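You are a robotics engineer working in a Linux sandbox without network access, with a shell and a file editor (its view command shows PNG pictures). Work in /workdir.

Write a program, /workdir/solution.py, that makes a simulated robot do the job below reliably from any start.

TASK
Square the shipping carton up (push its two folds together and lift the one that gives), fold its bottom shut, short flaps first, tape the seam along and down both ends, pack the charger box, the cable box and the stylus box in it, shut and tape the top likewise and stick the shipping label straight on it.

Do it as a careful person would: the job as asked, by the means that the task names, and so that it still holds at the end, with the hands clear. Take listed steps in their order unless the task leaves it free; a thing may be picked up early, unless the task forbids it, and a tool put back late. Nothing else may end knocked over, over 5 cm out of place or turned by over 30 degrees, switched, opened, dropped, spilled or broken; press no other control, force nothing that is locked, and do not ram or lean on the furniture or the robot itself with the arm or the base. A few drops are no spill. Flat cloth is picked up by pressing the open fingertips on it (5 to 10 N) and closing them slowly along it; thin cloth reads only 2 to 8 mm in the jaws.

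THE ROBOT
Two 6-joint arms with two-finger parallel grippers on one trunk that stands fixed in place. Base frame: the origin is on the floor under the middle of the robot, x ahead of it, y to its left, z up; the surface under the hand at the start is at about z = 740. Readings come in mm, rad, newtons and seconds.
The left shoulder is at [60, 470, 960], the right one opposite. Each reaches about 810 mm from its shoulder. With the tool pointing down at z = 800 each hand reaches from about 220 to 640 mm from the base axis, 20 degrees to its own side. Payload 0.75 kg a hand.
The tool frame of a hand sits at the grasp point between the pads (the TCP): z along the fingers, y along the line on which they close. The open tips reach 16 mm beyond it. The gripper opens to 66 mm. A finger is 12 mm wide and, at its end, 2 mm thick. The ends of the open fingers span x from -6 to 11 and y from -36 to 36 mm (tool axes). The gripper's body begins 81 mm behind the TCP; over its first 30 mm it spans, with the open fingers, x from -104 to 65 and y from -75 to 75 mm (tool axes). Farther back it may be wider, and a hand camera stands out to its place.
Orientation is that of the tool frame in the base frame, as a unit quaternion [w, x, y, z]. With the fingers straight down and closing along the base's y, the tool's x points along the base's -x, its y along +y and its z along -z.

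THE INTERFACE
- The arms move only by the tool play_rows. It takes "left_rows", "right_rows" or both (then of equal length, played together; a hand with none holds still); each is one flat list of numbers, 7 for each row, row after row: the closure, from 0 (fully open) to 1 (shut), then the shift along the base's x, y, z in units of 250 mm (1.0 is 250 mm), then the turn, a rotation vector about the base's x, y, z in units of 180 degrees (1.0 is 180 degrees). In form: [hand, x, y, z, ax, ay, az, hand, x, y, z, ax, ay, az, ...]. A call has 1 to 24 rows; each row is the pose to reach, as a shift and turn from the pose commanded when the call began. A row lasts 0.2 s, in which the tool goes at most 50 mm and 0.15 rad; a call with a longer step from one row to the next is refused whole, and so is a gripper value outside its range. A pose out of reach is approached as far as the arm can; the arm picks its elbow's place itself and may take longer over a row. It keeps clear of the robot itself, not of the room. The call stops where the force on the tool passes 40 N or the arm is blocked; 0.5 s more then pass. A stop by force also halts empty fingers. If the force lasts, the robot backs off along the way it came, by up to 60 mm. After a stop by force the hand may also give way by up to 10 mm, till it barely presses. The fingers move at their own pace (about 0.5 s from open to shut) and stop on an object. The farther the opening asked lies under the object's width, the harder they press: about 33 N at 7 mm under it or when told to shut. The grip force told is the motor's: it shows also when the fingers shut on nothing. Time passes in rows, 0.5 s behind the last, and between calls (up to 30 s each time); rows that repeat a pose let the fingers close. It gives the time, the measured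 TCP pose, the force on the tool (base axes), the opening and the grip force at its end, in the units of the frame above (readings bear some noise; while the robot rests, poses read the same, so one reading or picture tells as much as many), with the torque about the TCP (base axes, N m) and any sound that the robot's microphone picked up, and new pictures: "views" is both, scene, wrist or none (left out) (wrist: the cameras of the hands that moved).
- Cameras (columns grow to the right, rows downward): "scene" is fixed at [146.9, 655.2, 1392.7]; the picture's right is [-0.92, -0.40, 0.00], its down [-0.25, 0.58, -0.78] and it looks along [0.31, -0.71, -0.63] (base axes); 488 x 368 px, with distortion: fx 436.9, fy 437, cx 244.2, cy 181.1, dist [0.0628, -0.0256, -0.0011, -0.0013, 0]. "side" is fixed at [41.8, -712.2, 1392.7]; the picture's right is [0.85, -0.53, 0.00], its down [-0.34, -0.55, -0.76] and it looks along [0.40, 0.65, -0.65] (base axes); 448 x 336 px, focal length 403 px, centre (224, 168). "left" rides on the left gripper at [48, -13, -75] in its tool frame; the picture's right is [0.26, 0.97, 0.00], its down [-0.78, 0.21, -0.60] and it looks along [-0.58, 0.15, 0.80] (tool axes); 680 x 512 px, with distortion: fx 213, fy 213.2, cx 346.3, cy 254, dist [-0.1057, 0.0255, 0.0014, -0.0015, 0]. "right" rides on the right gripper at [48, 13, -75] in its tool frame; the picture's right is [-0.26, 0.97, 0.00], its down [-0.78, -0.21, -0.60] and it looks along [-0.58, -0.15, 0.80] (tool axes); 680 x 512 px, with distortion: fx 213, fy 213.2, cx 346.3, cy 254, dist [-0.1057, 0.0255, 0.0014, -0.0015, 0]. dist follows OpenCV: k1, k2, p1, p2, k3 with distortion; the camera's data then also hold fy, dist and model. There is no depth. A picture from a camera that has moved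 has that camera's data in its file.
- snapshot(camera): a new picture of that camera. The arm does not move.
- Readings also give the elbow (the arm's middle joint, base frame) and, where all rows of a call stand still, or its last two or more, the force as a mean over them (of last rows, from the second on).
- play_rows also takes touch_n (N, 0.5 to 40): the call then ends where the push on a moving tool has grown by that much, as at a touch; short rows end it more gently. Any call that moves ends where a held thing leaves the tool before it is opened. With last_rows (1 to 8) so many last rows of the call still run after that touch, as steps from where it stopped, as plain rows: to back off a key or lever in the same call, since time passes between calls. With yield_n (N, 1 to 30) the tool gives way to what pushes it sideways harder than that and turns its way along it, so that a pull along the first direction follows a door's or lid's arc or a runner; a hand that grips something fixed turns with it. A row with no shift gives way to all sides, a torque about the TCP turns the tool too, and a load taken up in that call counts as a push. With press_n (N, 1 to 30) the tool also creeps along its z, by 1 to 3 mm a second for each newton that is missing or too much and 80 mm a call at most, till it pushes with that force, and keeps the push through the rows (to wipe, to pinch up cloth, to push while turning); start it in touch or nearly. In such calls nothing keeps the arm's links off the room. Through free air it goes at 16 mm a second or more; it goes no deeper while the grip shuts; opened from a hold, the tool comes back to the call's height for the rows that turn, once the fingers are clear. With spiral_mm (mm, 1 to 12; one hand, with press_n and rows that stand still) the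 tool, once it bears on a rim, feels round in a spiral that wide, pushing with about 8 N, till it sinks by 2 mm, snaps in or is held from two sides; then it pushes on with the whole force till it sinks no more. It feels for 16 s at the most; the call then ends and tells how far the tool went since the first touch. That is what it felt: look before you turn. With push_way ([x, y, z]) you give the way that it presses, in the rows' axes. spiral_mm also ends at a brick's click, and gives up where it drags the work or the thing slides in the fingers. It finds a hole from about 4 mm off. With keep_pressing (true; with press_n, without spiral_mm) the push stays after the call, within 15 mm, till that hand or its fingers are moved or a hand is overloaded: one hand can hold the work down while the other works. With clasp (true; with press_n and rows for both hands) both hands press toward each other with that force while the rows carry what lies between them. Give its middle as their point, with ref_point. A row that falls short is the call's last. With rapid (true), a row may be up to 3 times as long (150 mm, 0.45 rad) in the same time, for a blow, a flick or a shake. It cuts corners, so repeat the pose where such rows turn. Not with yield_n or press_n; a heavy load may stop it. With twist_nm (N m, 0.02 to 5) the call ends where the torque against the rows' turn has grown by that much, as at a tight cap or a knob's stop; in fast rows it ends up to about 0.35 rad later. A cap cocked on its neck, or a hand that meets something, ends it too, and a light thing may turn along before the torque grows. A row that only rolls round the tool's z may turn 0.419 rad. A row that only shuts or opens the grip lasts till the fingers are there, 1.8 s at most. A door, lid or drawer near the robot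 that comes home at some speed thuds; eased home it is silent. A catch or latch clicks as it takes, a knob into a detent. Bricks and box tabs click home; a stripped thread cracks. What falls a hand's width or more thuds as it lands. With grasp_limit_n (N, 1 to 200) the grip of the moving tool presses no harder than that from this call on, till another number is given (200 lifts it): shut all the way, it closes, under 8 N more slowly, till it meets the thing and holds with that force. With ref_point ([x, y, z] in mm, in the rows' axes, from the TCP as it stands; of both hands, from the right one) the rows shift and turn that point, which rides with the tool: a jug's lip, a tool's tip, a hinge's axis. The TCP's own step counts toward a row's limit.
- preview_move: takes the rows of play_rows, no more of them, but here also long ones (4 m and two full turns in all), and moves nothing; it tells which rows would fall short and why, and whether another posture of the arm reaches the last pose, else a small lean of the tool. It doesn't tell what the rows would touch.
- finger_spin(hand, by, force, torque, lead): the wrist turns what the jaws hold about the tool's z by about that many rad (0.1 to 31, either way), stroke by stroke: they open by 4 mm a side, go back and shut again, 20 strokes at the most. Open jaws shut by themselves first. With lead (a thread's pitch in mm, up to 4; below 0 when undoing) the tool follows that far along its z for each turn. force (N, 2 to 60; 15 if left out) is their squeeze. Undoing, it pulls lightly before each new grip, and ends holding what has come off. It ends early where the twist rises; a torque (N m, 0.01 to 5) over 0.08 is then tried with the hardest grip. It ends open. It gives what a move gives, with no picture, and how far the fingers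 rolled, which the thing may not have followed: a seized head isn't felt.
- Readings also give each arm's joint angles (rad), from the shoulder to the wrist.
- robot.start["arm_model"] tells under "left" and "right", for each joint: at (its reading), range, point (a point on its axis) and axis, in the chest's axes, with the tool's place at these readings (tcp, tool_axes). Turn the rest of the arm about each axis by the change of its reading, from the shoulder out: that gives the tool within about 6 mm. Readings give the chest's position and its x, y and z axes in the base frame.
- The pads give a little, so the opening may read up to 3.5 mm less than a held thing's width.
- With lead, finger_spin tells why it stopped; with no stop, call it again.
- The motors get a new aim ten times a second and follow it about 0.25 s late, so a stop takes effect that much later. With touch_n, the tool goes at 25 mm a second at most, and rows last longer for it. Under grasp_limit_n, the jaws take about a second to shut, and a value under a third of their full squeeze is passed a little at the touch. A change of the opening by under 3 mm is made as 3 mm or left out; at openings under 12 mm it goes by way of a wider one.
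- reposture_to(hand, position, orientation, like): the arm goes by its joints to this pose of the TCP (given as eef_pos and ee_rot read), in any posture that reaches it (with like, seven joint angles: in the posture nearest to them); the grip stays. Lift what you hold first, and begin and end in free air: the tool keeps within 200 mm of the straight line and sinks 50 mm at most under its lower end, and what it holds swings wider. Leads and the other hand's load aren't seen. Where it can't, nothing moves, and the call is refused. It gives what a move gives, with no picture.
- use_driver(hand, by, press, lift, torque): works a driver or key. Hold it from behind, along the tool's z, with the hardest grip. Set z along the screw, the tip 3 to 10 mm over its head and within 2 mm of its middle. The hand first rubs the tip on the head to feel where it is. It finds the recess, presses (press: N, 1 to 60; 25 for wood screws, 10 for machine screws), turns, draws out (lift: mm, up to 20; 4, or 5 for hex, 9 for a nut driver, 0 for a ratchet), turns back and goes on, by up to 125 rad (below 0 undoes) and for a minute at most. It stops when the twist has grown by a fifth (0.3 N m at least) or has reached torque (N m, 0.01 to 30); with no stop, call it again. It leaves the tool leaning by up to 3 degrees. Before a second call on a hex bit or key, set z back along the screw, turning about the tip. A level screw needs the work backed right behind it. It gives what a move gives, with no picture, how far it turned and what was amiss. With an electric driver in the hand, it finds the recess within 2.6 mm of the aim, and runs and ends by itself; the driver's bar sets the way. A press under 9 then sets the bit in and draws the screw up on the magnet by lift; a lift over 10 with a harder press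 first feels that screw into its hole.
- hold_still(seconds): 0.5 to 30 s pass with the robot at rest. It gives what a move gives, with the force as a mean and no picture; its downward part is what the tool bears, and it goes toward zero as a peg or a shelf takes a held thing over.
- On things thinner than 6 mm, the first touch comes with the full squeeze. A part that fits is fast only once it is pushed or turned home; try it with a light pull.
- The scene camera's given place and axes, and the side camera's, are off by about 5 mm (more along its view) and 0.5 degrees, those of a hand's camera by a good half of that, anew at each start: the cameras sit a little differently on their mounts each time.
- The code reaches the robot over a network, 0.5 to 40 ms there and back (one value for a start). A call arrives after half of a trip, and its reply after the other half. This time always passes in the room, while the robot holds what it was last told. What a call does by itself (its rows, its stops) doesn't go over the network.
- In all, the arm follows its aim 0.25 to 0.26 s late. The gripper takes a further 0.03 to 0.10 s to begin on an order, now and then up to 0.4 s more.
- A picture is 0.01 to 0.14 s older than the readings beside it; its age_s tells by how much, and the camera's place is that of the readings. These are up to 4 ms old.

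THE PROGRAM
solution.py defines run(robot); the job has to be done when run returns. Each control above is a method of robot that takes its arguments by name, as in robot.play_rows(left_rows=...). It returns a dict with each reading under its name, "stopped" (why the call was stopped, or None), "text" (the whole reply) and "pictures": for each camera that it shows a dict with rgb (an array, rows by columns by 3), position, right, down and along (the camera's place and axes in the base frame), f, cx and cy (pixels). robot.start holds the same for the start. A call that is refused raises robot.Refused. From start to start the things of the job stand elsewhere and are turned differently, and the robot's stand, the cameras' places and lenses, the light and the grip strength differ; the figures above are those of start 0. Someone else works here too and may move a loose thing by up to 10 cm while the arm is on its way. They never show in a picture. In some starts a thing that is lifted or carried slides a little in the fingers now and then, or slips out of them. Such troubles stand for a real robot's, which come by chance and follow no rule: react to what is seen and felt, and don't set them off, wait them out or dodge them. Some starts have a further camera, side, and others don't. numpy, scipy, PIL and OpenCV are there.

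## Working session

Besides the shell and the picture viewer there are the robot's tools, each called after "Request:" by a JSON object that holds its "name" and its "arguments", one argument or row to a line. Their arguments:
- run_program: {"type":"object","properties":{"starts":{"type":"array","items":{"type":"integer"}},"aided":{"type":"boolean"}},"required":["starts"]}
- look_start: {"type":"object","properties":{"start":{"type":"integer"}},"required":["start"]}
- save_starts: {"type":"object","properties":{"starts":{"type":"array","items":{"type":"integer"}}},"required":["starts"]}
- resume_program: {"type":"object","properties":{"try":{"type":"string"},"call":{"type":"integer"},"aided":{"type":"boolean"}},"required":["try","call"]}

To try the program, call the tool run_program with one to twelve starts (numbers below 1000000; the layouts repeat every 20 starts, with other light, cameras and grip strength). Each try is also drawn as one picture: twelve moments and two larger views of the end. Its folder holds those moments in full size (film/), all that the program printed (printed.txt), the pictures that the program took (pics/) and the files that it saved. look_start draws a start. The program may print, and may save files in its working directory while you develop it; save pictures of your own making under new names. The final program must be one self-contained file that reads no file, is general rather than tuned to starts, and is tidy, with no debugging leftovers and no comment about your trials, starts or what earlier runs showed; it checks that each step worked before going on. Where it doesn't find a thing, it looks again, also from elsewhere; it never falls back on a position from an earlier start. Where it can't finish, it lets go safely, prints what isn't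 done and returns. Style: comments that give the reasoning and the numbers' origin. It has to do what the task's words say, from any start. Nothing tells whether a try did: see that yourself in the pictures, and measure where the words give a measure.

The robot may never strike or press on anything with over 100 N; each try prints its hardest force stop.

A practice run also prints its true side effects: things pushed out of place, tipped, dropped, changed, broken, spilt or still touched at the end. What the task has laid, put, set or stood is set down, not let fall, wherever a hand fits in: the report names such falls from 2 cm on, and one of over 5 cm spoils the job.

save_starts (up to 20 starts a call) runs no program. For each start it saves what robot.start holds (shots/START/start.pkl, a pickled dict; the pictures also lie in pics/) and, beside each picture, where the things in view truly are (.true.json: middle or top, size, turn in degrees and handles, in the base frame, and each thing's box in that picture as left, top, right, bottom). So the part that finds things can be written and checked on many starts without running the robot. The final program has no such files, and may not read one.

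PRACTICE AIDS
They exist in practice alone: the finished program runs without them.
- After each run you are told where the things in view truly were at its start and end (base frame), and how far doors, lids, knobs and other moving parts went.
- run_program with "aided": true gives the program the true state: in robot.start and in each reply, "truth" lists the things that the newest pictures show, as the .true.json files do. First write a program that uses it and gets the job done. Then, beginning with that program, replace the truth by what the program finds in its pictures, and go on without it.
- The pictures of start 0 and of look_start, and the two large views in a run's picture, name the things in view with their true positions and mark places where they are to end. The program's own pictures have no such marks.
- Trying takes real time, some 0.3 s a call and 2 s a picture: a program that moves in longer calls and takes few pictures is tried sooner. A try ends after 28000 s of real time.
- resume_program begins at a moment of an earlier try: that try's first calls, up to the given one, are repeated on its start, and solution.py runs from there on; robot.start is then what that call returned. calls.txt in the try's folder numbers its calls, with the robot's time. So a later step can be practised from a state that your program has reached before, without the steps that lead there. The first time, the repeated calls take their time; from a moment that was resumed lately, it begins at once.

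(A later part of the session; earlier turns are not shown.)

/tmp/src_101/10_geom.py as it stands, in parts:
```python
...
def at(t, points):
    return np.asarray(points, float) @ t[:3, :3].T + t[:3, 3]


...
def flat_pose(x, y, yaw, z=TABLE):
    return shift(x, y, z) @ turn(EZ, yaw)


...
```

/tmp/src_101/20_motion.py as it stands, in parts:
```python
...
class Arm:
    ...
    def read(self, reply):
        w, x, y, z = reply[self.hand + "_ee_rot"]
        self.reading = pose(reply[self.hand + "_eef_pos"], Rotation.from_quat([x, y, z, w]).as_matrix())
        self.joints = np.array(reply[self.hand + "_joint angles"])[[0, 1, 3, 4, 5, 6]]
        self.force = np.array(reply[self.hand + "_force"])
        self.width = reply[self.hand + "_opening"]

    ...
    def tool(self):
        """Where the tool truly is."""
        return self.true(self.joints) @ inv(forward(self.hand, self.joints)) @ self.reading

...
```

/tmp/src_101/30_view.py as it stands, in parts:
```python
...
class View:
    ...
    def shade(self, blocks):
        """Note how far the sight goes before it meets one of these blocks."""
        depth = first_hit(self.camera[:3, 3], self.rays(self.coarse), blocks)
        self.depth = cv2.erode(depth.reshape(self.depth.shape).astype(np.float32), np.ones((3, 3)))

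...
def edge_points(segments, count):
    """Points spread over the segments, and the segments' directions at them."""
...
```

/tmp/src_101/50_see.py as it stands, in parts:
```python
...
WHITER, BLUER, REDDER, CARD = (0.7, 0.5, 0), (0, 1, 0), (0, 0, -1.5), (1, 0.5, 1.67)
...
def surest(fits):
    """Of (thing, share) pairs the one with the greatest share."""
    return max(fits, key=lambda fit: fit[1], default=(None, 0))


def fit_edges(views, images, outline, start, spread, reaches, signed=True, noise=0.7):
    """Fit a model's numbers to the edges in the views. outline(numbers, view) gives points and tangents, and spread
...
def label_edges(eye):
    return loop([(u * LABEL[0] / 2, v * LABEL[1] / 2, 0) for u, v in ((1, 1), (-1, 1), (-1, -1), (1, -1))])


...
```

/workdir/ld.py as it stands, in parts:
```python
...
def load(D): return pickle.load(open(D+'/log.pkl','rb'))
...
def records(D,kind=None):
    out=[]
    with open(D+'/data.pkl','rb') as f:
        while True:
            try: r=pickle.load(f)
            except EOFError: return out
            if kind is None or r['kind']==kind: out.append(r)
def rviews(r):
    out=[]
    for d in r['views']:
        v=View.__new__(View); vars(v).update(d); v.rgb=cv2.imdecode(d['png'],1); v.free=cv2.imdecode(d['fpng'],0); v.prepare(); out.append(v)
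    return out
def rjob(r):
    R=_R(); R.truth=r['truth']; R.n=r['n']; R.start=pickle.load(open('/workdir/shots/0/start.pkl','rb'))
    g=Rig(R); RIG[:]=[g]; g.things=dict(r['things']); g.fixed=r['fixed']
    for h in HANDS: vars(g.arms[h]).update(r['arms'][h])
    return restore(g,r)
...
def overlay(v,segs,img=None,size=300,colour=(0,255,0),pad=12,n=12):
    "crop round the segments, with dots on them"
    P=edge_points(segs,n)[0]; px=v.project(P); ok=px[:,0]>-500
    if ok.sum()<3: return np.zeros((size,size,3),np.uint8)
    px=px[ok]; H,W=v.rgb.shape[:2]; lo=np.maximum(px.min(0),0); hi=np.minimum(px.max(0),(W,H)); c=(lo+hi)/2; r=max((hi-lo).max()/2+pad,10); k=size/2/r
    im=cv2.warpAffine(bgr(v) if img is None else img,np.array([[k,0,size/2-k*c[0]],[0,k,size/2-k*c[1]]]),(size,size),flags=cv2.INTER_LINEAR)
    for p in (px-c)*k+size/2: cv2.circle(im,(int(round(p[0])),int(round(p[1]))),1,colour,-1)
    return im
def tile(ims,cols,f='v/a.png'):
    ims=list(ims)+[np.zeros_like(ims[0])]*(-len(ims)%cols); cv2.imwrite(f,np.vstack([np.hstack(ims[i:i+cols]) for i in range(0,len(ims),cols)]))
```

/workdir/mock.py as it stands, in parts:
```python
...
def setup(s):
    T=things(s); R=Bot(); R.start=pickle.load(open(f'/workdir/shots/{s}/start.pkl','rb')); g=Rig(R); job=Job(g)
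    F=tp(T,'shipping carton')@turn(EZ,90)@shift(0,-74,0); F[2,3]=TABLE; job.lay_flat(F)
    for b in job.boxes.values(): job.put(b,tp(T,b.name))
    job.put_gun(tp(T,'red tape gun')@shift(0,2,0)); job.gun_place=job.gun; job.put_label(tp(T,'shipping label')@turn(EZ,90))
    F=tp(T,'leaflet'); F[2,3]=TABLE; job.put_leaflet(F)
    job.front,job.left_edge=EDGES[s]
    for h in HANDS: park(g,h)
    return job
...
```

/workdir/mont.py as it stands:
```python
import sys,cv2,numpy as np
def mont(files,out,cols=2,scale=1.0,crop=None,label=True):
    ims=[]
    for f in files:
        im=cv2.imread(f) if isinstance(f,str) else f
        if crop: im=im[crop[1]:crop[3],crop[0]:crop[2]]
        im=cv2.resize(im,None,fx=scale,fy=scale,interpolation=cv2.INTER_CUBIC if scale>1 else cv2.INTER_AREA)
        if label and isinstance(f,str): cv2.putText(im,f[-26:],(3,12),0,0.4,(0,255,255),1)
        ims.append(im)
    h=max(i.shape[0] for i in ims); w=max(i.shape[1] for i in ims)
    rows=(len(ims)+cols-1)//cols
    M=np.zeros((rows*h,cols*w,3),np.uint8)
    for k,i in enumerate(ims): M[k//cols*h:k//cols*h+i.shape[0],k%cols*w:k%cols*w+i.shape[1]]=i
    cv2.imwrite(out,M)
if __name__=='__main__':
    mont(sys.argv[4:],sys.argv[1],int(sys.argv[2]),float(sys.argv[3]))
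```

View /tmp/a.png

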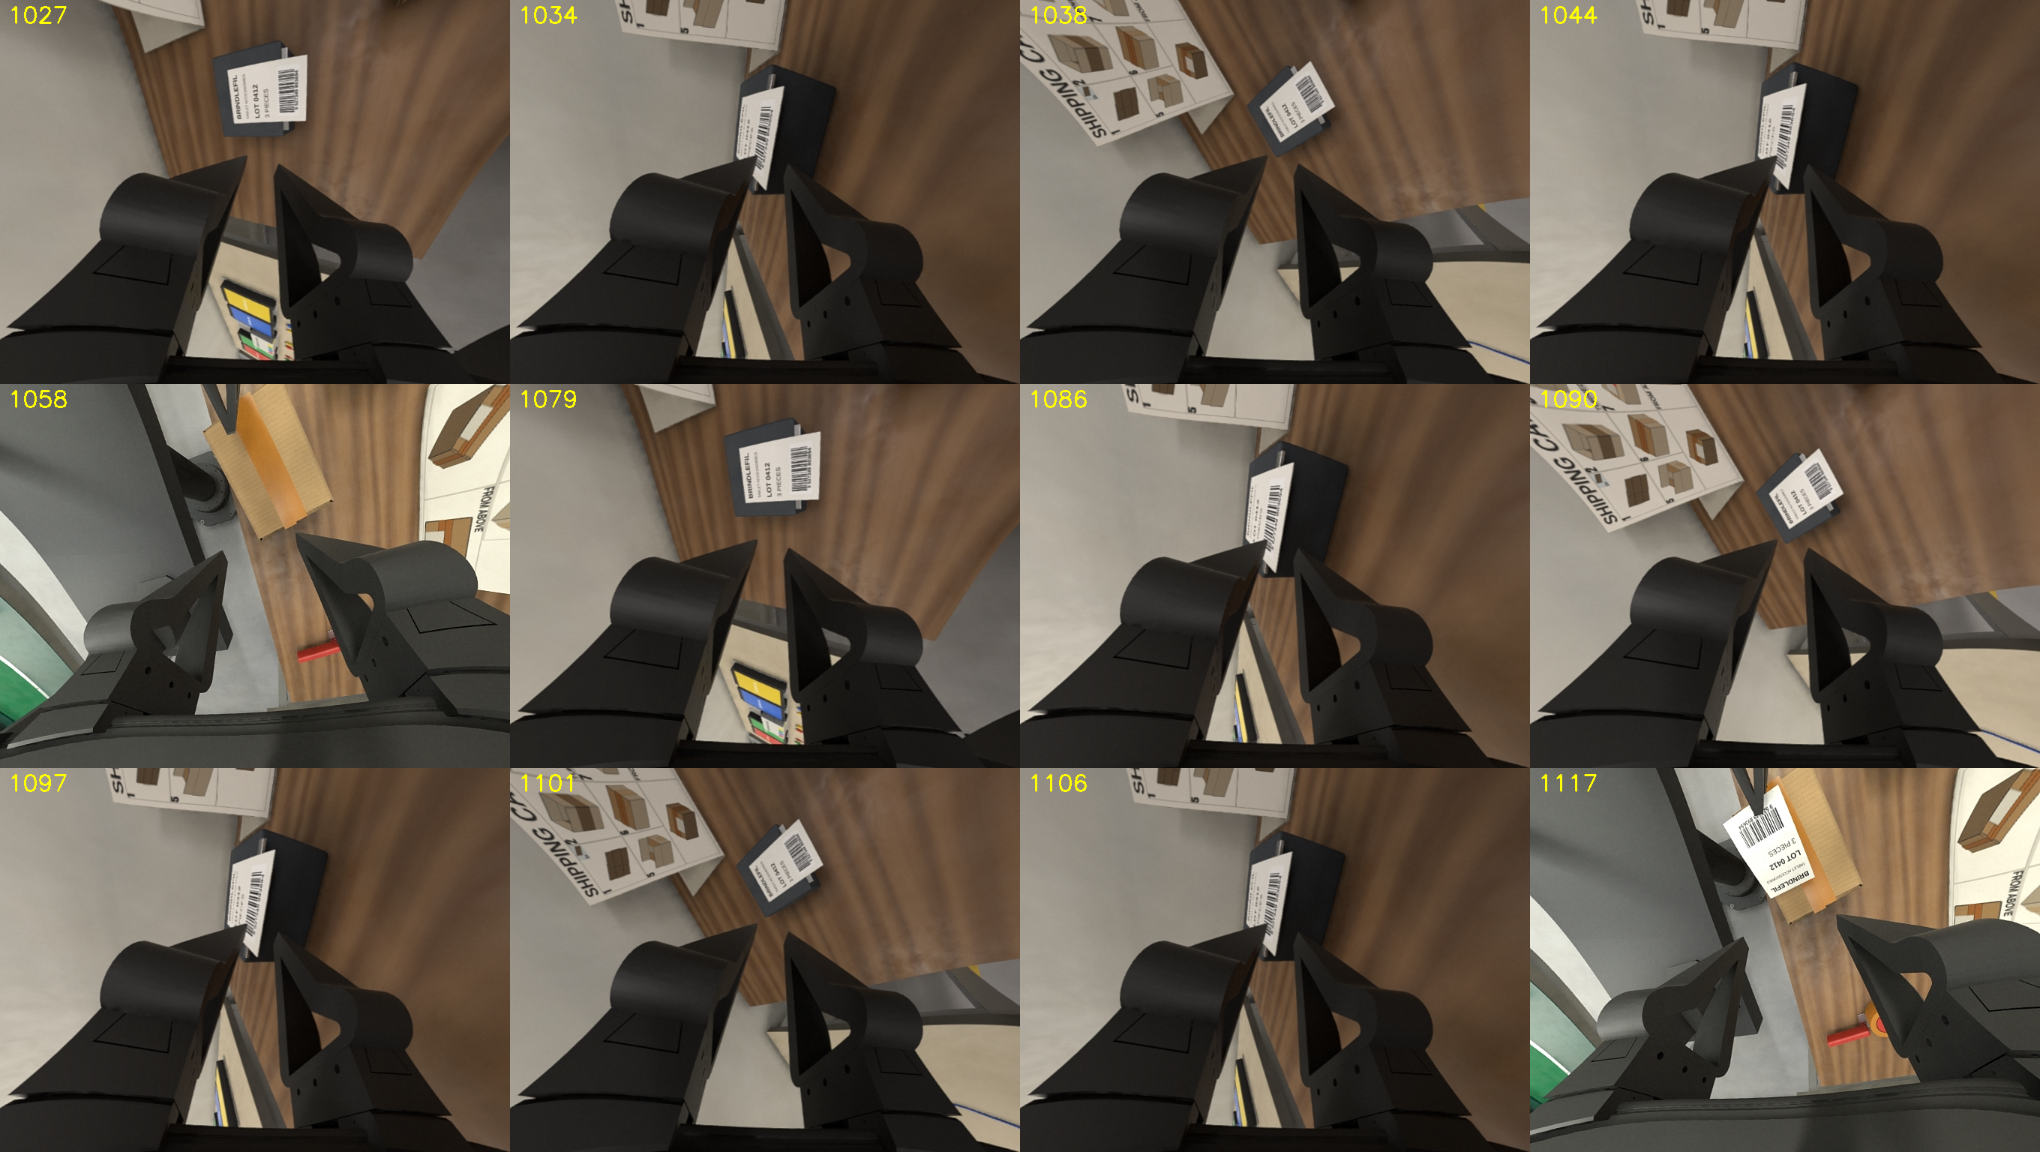

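```bash
cd /workdir && sed -n 95,215p src/30_view.py; sed -n 1,60p src/50_see.py; sed -n 135,147p src/50_see.py
```

```text
    def sample(self, image, pixels, border=0):
        flat = np.asarray(pixels, np.float32).reshape(-1, 2)
        padded = np.r_[flat, np.zeros((-len(flat) % 1024, 2), np.float32)].reshape(-1, 1024, 2)
        out = cv2.remap(image, padded, None, cv2.INTER_LINEAR, borderValue=border)
        return out.reshape((-1,) + image.shape[2:])[:len(flat)].reshape(pixels.shape[:-1] + image.shape[2:])

    def sees(self, pixels, points=None):
        """Which pixels show neither arm; and, given their points, nothing else in front of these."""
        free = self.sample(self.free * 255, pixels) == 255
        if points is None:
            return free
        return free & (self.sample(self.depth, (pixels - 1.5) / 4, 1e4) > np.linalg.norm(points - self.camera[:3, 3], axis=-1))

    def hide(self, balls):
        """Mark what lies behind these balls as not seen."""
        height, width = self.free.shape
        hidden = behind(self.camera[:3, 3], self.rays(self.coarse), balls).reshape(self.depth.shape)
        self.free[np.kron(hidden, np.ones((4, 4)))[:height, :width] > 0] = 0

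    def shade(self, blocks):
        """Note how far the sight goes before it meets one of these blocks."""
        depth = first_hit(self.camera[:3, 3], self.rays(self.coarse), blocks)
        self.depth = cv2.erode(depth.reshape(self.depth.shape).astype(np.float32), np.ones((3, 3)))

    def across(self, points, tangents, camera=None):
        """Pixels of points on edges, and the edges' normals there: outward where a face lies to the left."""
        pixels = self.project(points, camera)
        along = self.project(points + tangents, camera) - pixels
        along /= np.linalg.norm(along, axis=-1, keepdims=True) + 1e-9
        return pixels, np.stack([-along[..., 1], along[..., 0]], -1)

    def edges(self, image, points, tangents, reach, camera=None, signed=True, least=0.05):
        """The strongest step of the image within reach (pixels) across each edge point."""
        pixels, normals = self.across(points, tangents, camera)
        s = np.arange(-reach - 1.5, reach + 1.6, 0.5)
        grid = pixels[:, None] + normals[:, None] * s[:, None]
        sideways = normals[:, None, ::-1] * (1.5, -1.5)
        profile = sum(self.sample(image, grid + k * sideways) for k in (-1, 0, 1)) / 3
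        step, s = profile[:, :-4] - profile[:, 4:], s[2:-2]
        step = step if signed else np.linalg.norm(step.reshape(step.shape[:2] + (-1,)), axis=2)
        peaks = (step[:, 1:-1] >= step[:, :-2]) & (step[:, 1:-1] > step[:, 2:])
        # Very strong steps count little more than clear ones, so that the nearer of two wins.
        k = 1 + np.argmax((np.minimum(step, 0.3 + 0.2 * step) * np.exp(-0.5 * (s / reach) ** 2))[:, 1:-1] * peaks, 1)
        a, b, c = (step[np.arange(len(k)), k + d] for d in (-1, 0, 1))
        found = s[k] + 0.5 * np.clip((a - c) / (2 * (a - 2 * b + c) - 1e-9), -0.5, 0.5)
        seen = self.sees(grid, points[:, None]).all(1)
        return pixels + normals * found[:, None], normals, seen & (b > least) & (b >= np.maximum(a, c)), seen


def behind(eye, rays, balls):
    """Which rays from the eye meet one of the balls (those round the eye itself apart)."""
    centres = balls[:, :3] - eye
    distance = np.linalg.norm(centres, axis=1)
    cos = np.sqrt(1 - np.minimum(balls[:, 3] / distance, 1) ** 2)
    outside = distance > balls[:, 3] + 5
    rays = rays / np.linalg.norm(rays, axis=1, keepdims=True)
    return (rays @ (centres / distance[:, None]).T > cos)[:, outside].any(1)


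def first_hit(eye, rays, blocks):
    """How far each ray goes from the eye till it meets a block."""
    rays, depth = rays / np.linalg.norm(rays, axis=1, keepdims=True), np.full(len(rays), 1e4)
    for frame, half in blocks:
        faces = (np.array([-half, half]) - at(frame, eye))[:, None] / (rays @ frame[:3, :3].T + 1e-12)
        enter, leave = faces.min(0).max(1), faces.max(0).min(1)
        depth = np.where((0 < enter) & (enter < leave), np.minimum(depth, enter), depth)
    return depth


def edge_points(segments, count):
    """Points spread over the segments, and the segments' directions at them."""
    segments = np.asarray(segments, float)
    s = np.linspace(0.07, 0.93, count)[:, None]
    points = segments[:, None, 0] * (1 - s) + segments[:, None, 1] * s
    along = segments[:, 1] - segments[:, 0]
    return points.reshape(-1, 3), np.repeat(along / np.linalg.norm(along, axis=1, keepdims=True), count, 0)


def placed_camera(view, arm, error=None):
    """The true pose of a hand's camera when it took the view."""
    error = arm.error if error is None else error
    told = inv(forward(arm.hand, view.joints)) @ view.told
    return arm.true(view.joints, error) @ nudged(told, error[9:])


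def look(rig, name):
    view = View(rig.robot.snapshot(camera=name)["pictures"][name])
    view.name, view.told = name, view.camera
    if name in HANDS:
        view.joints = rig.arms[name].joints
        view.camera = placed_camera(view, rig.arms[name])
    else:
        view.camera = rig.fixed[name]
    view.hide(np.vstack([a.balls(a.joints, a.width) for a in rig.arms.values()]))
    return view


def look_round(rig):
    return [look(rig, name) for name in (*HANDS, *rig.fixed)]


def gaze(rig, hand, target, headings, dips, distance, rolls=(90, -90)):
    """Point the hand so that the target shows between its camera's edge and its fingers."""
    runs = [[tipped(target, *way, (40, 0, distance))] for way in itertools.product(headings, dips, rolls)]
    _, q, room = rig.best(hand, runs, enough=40)
    if room > 15:
        rig.travel(hand, q)


def viewpoints(rig, hand, target, distances, tilts, count=400):
    """Joint angles, found by chance, at which the hand points at the target from free air."""
    arm, random, found = rig.arms[hand], np.random.default_rng(1), []
    for _ in range(count):
        z = (turn(EZ, random.uniform(0, 360)) @ turn(EX, random.uniform(*tilts)))[:3, :3] @ -EZ
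        tool = aim(target - z * random.uniform(*distances), z, random.normal(size=3))
        for flip in (False, True):
            q = arm.solve(tool, flip)
            if slack(q) > 0.2 and abs(q[3]) < 1.5 and abs(q[5]) < 2.2 and abs(q[4]) > 0.25 and rig.room(hand, q) > 30:
                found.append(q)
    return found


# ---------------------------------------------------------- finding the things

CELL = 3.0                                  # mm to a pixel of the plan views
# Mixtures of the tones that show the things' edges.
WHITER, BLUER, REDDER, CARD = (0.7, 0.5, 0), (0, 1, 0), (0, 0, -1.5), (1, 0.5, 1.67)
WHOLE_TABLE = (100, 960, -900, 620)


def plan_view(views, colour, height, region):
    """How much each place at this height has the colour, from -1 to 1, by all views; 0 where none sees it."""
    x, y = np.meshgrid(np.arange(*region[:2], CELL), np.arange(*region[2:], CELL))
    points = np.dstack([x, y, np.full(x.shape, TABLE + height)])
    total, weights = 0, 1e-5
    for view in views:
        pixels, sight = view.project(points), view.camera[:3, 3] - points
        # Near and steep views count most.
        weight = view.sees(pixels, points) * np.maximum(sight[..., 2], 0) / (sight ** 2).sum(2)
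        total, weights = total + weight * (2 * view.like(colour, pixels) - 1), weights + weight
    return np.float32(total / weights)


def oblong(length, width, x0=0, y0=0):
    """A shape tells how far each point lies outside it."""
    return lambda x, y: np.maximum(np.abs(x - x0) - length / 2, np.abs(y - y0) - width / 2)


def match(views, colour, height, region, shape, size, yaws, ground=None):
    """The poses at which a shape of this colour, with a rim of another colour or of the ground's, fits best."""
    plan = plan_view(views, colour, height, region)
    rest = plan_view(views, ground, height, region) if ground else -plan
    x, y = np.meshgrid(*[CELL * np.arange(-(size // CELL), size // CELL + 1)] * 2)
    scores = []
    for yaw in np.radians(yaws):
        out = shape(np.cos(yaw) * x + np.sin(yaw) * y, np.cos(yaw) * y - np.sin(yaw) * x)
        scores.append(sum(cv2.filter2D(image, -1, np.float32(part / part.sum() / 2), borderType=cv2.BORDER_CONSTANT)
                          for image, part in ((plan, out < 0), (rest, (out > 0) & (out < 15)))))
    best, which = np.max(scores, 0), np.argmax(scores, 0)
    peaks = np.argwhere((best == ndimage.maximum_filter(best, 25)) & (best > max(best.max() - 0.25, 0.1)))
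    return [flat_pose(region[0] + CELL * i, region[2] + CELL * j, yaws[which[j, i]], TABLE + height)
            for j, i in sorted(peaks, key=lambda p: -best[tuple(p)])[:3]]


def surest(fits):
    """Of (thing, share) pairs the one with the greatest share."""
    return max(fits, key=lambda fit: fit[1], default=(None, 0))


def fit_edges(views, images, outline, start, spread, reaches, signed=True, noise=0.7):
    """Fit a model's numbers to the edges in the views. outline(numbers, view) gives points and tangents, and spread
    how far off each number may be. Gives the numbers, and the share of the visible edges that they explain."""
    numbers = start = np.asarray(start, float)
    steps = np.diag(np.asarray(spread, float))
    for reach in reaches:
        slopes_, misfits, scales, count = [np.zeros((0, len(start)))], [np.zeros(0)], [np.zeros(0)], 0
        for view, image in zip(views, images):
            points, tangents, shown = outline(numbers, view)
            if not shown.any():
                continue
    for foot in feet[:1]:
        job.put_leaflet(fit_lying(views, WHITER, foot, lambda eye: loop(face), (15, 8, 4))[0] @ shift(96, 0, 0) @ turn(EZ, 90))
    return bool(feet)


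def label_edges(eye):
    return loop([(u * LABEL[0] / 2, v * LABEL[1] / 2, 0) for u, v in ((1, 1), (-1, 1), (-1, -1), (1, -1))])


def find_label(views, height, region):
    return surest(fit_lying(views, WHITER, frame, label_edges)
                  for frame in match(views, "white", height, region, oblong(*LABEL), 90, range(-90, 90, 4)))
```

```bash
cd /workdir && cat src/40_calibrate.py; ls -d runs/09[0-9]_* runs/10* | wc -l; df -h /workdir | tail -1
```

```text
# ---------------------------------------------------------------- calibration
# The flat carton is the pattern. Its frame: origin on the table under its middle, x toward the top
# flaps, y toward the left fold. It is 370 x 254 mm; the long flaps reach to 127, the short to 123.

def flat_outline():
    """The flat carton's upper edges, the card to their left; the first ten make the outline."""
    def top(x, y):
        return x, y, 12.5 if y < 35 else 11.5 - 0.03 * (y - 38)
    outline = [(127, -182, 127, 32), (123, 38, 123, 182), (53, -182, 127, -182), (123, 182, 53, 182)]
    slots = [(127, 32, 53, 32), (53, 38, 123, 38)]
    folds = [(-48, -185, 48, -185), (48, 185, -48, 185)]

    def mirrored(lines):
        return lines + [(-c, d, -a, b) for a, b, c, d in lines]
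    return [(top(a, b), top(c, d)) for a, b, c, d in mirrored(outline) + folds + mirrored(slots)]


def card_image(view):
    """Card is brighter than the wood, and yellower."""
    return view.log @ np.float32((-1, 2, 0))


def slopes(view, image, blur):
    smooth = cv2.GaussianBlur(image, (0, 0), blur)
    return np.dstack([cv2.Sobel(smooth, cv2.CV_32F, *d) / 8 * view.free for d in ((1, 0), (0, 1))])


def find_flat(view, x=(230, 600), y=(-480, -60), yaw=(-40, 50)):
    """The flat carton's pose that fits the view best, roughly."""
    slope = slopes(view, card_image(view), 3.5)
    points, tangents = edge_points(flat_outline()[:10], 5)
    spots = np.dstack(np.meshgrid(np.arange(*x, 8), np.arange(*y, 8), TABLE)[:3]).reshape(-1, 1, 3)
    best = (-np.inf, None)
    for angle in np.arange(*yaw, 3):
        turned = turn(EZ, angle)
        pixels, normals = view.across(spots + at(turned, points), at(turned, tangents))
        score = np.clip(-(view.sample(slope, pixels) * normals).sum(2), -0.01, 0.025).sum(1)
        best = max(best, (score.max(), pose(spots[score.argmax(), 0]) @ turned), key=lambda b: b[0])
    return best[1]


def locate_camera(view, flat, degrees, mm=30):
    """The camera's pose over the flat carton and its covariance; None if the edges do not fit."""
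    points, tangents = edge_points(flat_outline(), 14)
    points, tangents = at(flat, points), tangents @ flat[:3, :3].T
    image = card_image(view)
    slope = slopes(view, image, 2.5)
    shown = view.sees(view.project(points), points)[:140:2]

    def score(d):
        pixels, normals = view.across(points[:140:2], tangents[:140:2], nudged(view.camera, d))
        return np.clip(-(view.sample(slope, pixels) * normals).sum(1), 0, 0.03) @ shown

    steps = np.radians(np.arange(-degrees, degrees + 0.1, min(degrees / 3, 1.5)))
    d = max((vec(0, 0, 0, *w) for w in itertools.product(steps, repeat=3)), key=score)
    for reach in (12, 10, 7, 5, 3, 2.5)[2 * (degrees < 2):]:
        pixels, normals, good, seen = view.edges(image, points, tangents, reach, nudged(view.camera, d))
        good[140:] &= reach <= 5
        if good.sum() < 40:
            return None

        def misfit(d):
            off = ((view.project(points, nudged(view.camera, d)) - pixels) * normals).sum(1)[good]
            # Stray edges count less than by their square; a shift of the camera by mm counts as one pixel.
            return np.r_[off / (1 + (3 * off / reach) ** 2) ** 0.25, d[:3] / mm]

        fit = optimize.least_squares(misfit, d, x_scale=[1] * 3 + [0.005] * 3)
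        d = fit.x
    if (np.abs(fit.fun) < 0.65).sum() < 0.65 * seen.sum():
        return None
    return inv(flat) @ nudged(view.camera, d), np.linalg.inv(fit.jac.T @ fit.jac)


# How large each error may be, from the task sheet: joints (rad), foot, camera place (mm) and axes.
ERROR_SIZE = np.r_[np.radians([0.5, 0.5, 0.5, 3, 3, 3]), 4, 4, 4, 2.5, 2.5, 2.5, np.radians([0.3] * 3)]


def adjust(rig, sightings, flat):
    """Fit the arms' errors and the carton's pose to the sightings; gives that pose and their misfits."""
    noise = np.diag(np.r_[[0.7] * 3, [0.002] * 3] ** 2)
    weights = [np.linalg.inv(np.linalg.cholesky(spread + noise)) for _, _, spread in sightings]

    def misfit(x):
        errors = dict(zip(HANDS, x[3:].reshape(2, -1) * ERROR_SIZE))
        return np.concatenate([weight @ offset(placed_camera(view, rig.arms[view.name], errors[view.name]),
                                               flat_pose(*x[:3]) @ seen)
                               for (view, seen, _), weight in zip(sightings, weights)] + [x[3:]])

    start = np.concatenate([flat[:2, 3], [yaw_of(flat)]] + [rig.arms[hand].error / ERROR_SIZE for hand in HANDS])
    fit = optimize.least_squares(misfit, start, loss="soft_l1", f_scale=2.5)
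    for hand, error in zip(HANDS, fit.x[3:].reshape(2, -1) * ERROR_SIZE):
        rig.arms[hand].error = error
    return flat_pose(*fit.x[:3]), np.linalg.norm(fit.fun[:6 * len(sightings)].reshape(-1, 6), axis=1)


def park(rig, hand):
    """High up on the hand's own side, out of the other's way."""
    rig.travel(hand, vec(0.35, -0.35, 1.75, 0, 1.65, 0.35))


def calibrate(rig):
    """Look at the flat carton from many postures. Gives its pose and the views."""
    views, sightings, flat = [], [], None
    rig.travel("right", aim((330, -270, 1090), (0.1, 0, -1), EY))
    park(rig, "left")
    for hand in ("right", "left"):
        arm = rig.arms[hand]
        if flat is None:
            flat = find_flat(look(rig, hand))
        choice = viewpoints(rig, hand, flat[:3, 3], (220, 420), (0, 60), 1500)
        visited, count = [], 0
        while count < 7 and len(visited) < 14 and choice:
            # Postures that differ most tell the joints' errors apart best.
            q = max(choice, key=lambda q: min((np.linalg.norm((q - v) * (2, 2, 2, 1, 1, 0.5)) for v in visited),
                                              default=-np.abs(q - arm.q).sum()))
            visited.append(q)
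            rig.travel(hand, q)
            views.append(look(rig, hand))
            views[-1].shade(rig.things["robot"])
            sighting = locate_camera(views[-1], flat, 3 if count >= 2 else 9)
            if sighting is not None:
                count += 1
                sightings.append((views[-1],) + sighting)
                flat, misfits = adjust(rig, sightings, flat)
        park(rig, hand)
        if count < 4:
            raise Failed("the flat carton does not show clearly")
    print(len(views), np.round(misfits, 1))
    for name in rig.fixed:
        views.append(look(rig, name))
        views[-1].shade(rig.things["robot"])
        sighting = locate_camera(views[-1], flat, 1.5, 2)
        print('   fixed',name,None if sighting is None else offset(rig.fixed[name],flat @ sighting[0])*(1,1,1,57,57,57))
        if sighting is not None:
            views[-1].camera = rig.fixed[name] = flat @ sighting[0]
    for view in views[:-len(rig.fixed)]:
        view.camera = placed_camera(view, rig.arms[view.name])
    return flat, views
54
/dev/vda        252G   15G   67G  19% /
```

```bash
cd /workdir && sed -n 60,100p src/50_see.py; cat > /tmp/lrec.py <<'E'
import sys; sys.path.insert(0,'/workdir')
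exec(open('/workdir/ld.py').read())
out=[]
for D in sorted(glob.glob('/workdir/runs/09[0-9]_*')+glob.glob('/workdir/runs/10*')):
    if not os.path.exists(D+'/data.pkl'): continue
    for r in records(D,'sight_label'):
        if r['args']==[False]: r['D']=D[14:]; r['views']=r['views'][:1]; out.append(r)
pickle.dump(out,open('/tmp/lrec.pkl','wb')); print(len(out))
E
python3 /tmp/lrec.py
```

```text
                continue
            points, tangents = points[shown], tangents[shown]
            # Reach and misfit are in mm at the thing, since the cameras' own errors are.
            size = np.median(np.linalg.norm(points - view.camera[:3, 3], axis=1)) / view.focal[0]
            pixels, normals, good, seen = view.edges(image, points, tangents, max(reach / size, 2), signed=signed)
            here, weight = view.project(points), size / (noise + 0.5 * size)
            there = np.array([view.project(outline(numbers + 0.01 * step, view)[0][shown]) for step in steps])
            slopes_.append(weight * ((there - here) * normals).sum(2).T[good] / 0.01)
            misfits.append(weight * ((pixels - here) * normals).sum(1)[good])
            scales.append(np.full(good.sum(), max(0.4 * reach * weight / size, 1)))
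            count += seen.sum()
        slope, misfit, prior = np.vstack(slopes_), np.concatenate(misfits), (start - numbers) / spread
        d = np.zeros(len(start))
        for _ in range(8):
            weighted = slope.T / (1 + ((misfit - slope @ d) / np.concatenate(scales)) ** 2)
            d = np.linalg.solve(weighted @ slope + 4 * np.eye(len(d)), weighted @ misfit + 4 * prior)
        numbers = numbers + d * spread
    return numbers, (np.abs(misfit - slope @ d) < 1.5).sum() / (count + 5)


def fit_lying(views, tone, frame, edges, reaches=(8, 5, 3)):
    """Fit the place and turn of a thing on the table. edges(eye) gives its outline as seen from there, in its frame."""
    outlines = {view: edge_points(edges(at(inv(frame), view.camera[:3, 3])), 8) for view in views}

    def placed(d):
        return frame @ flat_pose(*d, 0)

    def outline(d, view):
        points, tangents = outlines[view]
        return at(placed(d), points), tangents @ placed(d)[:3, :3].T, np.ones(len(points), bool)

    d, share = fit_edges(views, [view.tones @ np.float32(tone) for view in views], outline, (0, 0, 0), (8, 8, 6), reaches)
    return placed(d), share


def loop(corners):
    return list(zip(corners, np.roll(corners, -1, 0)))


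def silhouette(size, eye):
    """The edges round a box at the origin as seen from the eye, the box to their left."""
35
```

```bash
cd /workdir && cat > /tmp/lfit.py <<'E'
import sys; sys.path.insert(0,'/workdir')
exec(open('/workdir/ld.py').read())
def fit_label_ahead(view, label):
    points, tangents = edge_points(label_edges(None), 12)
    def outline(d, _):
        frame = label @ flat_pose(*d)
        return at(frame, points), tangents @ frame[:3, :3].T, np.ones(len(points), bool)
    d, share = surest(fit_edges([view], [view.tones @ np.float32(WHITER)], outline, (0, 0, 0, z), (8, 8, 3, 8), (8, 5, 3, 2, 1.5), noise=0.4) for z in (0, -8, 8, -16, 16))
    return label @ flat_pose(*d), share, d
ims=[]
for r in pickle.load(open('/tmp/lrec.pkl','rb')):
    job=rjob(r); v=rviews(r)[0]; shade(job,[v],'label','feeder')
    F,share,d=fit_label_ahead(v,job.label)
    t=r['truth'].get('shipping label')
    print(r['D'],r['n'],d,'%.2f'%share, job.label[:2,3], 'dip %.0f'%np.degrees(np.arcsin(-job.rig.arms['left'].tool[2,2])))
    im=overlay(v,[at(F,e) for e in label_edges(None)],size=280); cv2.putText(im,r['D'][:3]+r['D'][9:],(2,12),0,.45,(0,255,255),1); ims.append(im)
tile(ims,7,'/tmp/a.png')
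E
python3 /tmp/lfit.py
```

```text
091_start25 2390 [-5.6 -2.3  0.1  0.5] 0.87 [598.7  58.5] dip 20
091_start33 971 [-10.   -2.5  -0.1  -0.1] 0.89 [534.9  97.3] dip 19
091_start33 997 [-8.9 -1.5 -0.1 -0.2] 0.89 [534.4  96.5] dip 20
091_start33 1023 [-8.4 -1.5 -0.1 -0.4] 0.90 [534.4  96.5] dip 20
091_start33 1048 [-9.  -1.4 -0.1 -0.1] 0.89 [534.   96.2] dip 20
092_start21 957 [-6.8 -1.2 -0.1  0.1] 0.88 [521.2  48.5] dip 20
092_start29 918 [-8.1  2.6 -0.   1.5] 0.89 [423.8  27.6] dip 30
092_start32 992 [-9.5 -0.8 -0.  -0.4] 0.85 [537.8  39.3] dip 20
092_start34 954 [-5.4 -1.  -0.1  1.7] 0.88 [525.7 180.1] dip 19
093_start20 1017 [-9.8  1.1 -0.4  4.5] 0.85 [592.1 104.7] dip 20
093_start22 1084 [-9.6 -0.3 -0.1  0.6] 0.89 [490.2  94.5] dip 20
093_start24 1844 [ 0.2 -3.  -0.7  1.3] 0.63 [486.5 102.5] dip 20
093_start26 962 [-6.2 -1.  -0.1 -3.2] 0.86 [579.7   3.5] dip 20
093_start30 1009 [-10.2  -1.8  -0.1   0.9] 0.88 [569.9  55.2] dip 20
094_start24 1764 [ 1.1 -2.9 -0.9 -0.2] 0.60 [487.3 102.5] dip 20
094_start24 1769 [-13.6   0.5  -1.5  -0.8] 0.82 [488.2  96.9] dip 20
094_start36 935 [-5.3 -5.5 -0.4 -1.4] 0.87 [575.   69.9] dip 20
094_start37 995 [-13.3   0.5   0.2  -0.4] 0.89 [587.9  -8.3] dip 20
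094_start38 1169 [-10.   -0.6  -0.   -0.7] 0.89 [582.8  95.5] dip 20
100_start39 975 [-9.1  0.9 -0.2  3. ] 0.86 [519.5 113.9] dip 20
100_start45 1009 [-5.6 -3.3  0.3  0.6] 0.86 [598.8  58. ] dip 20
100_start48 928 [-10.7  -0.6  -0.5   0.9] 0.87 [474.9  53. ] dip 20
100_start51 979 [-2.2 -0.2  0.3 -1.3] 0.88 [330.2  89.6] dip 54
100_start53 1152 [-10.9  -0.6  -0.2  -0.1] 0.89 [534.5  95.4] dip 20
100_start55 1006 [-10.3   0.1  -0.4   1.1] 0.89 [433.6  43.6] dip 20
101_start60 1319 [-9.4  2.2 -0.4  4.2] 0.85 [593.1 103.9] dip 20
101_start61 978 [-5.5 -5.8 -0.7  0.2] 0.88 [527.4  53.3] dip 20
101_start62 1010 [-8.8 -1.  -0.4  0.9] 0.87 [490.9  95.9] dip 20
101_start63 1232 [-4.4 -3.4 -0.3 -2.4] 0.89 [619.9  66.3] dip 20
101_start66 1034 [-9.6 -3.2 -0.7 -6.2] 0.88 [580.4   4.1] dip 20
101_start66 1044 [-9.1 -6.  -0.3 -4.8] 0.88 [579.8   6.5] dip 20
101_start66 1086 [-10.2  -3.9  -0.7  -7.1] 0.88 [581.    4.2] dip 20
101_start66 1097 [-10.   -6.8  -0.4  -4.8] 0.88 [580.    6.9] dip 20
101_start66 1106 [-7.7 -6.5 -0.2 -4.7] 0.88 [576.6   6.9] dip 20
101_start69 951 [-11.8   0.7  -0.    2. ] 0.84 [424.8  30.3] dip 30
```

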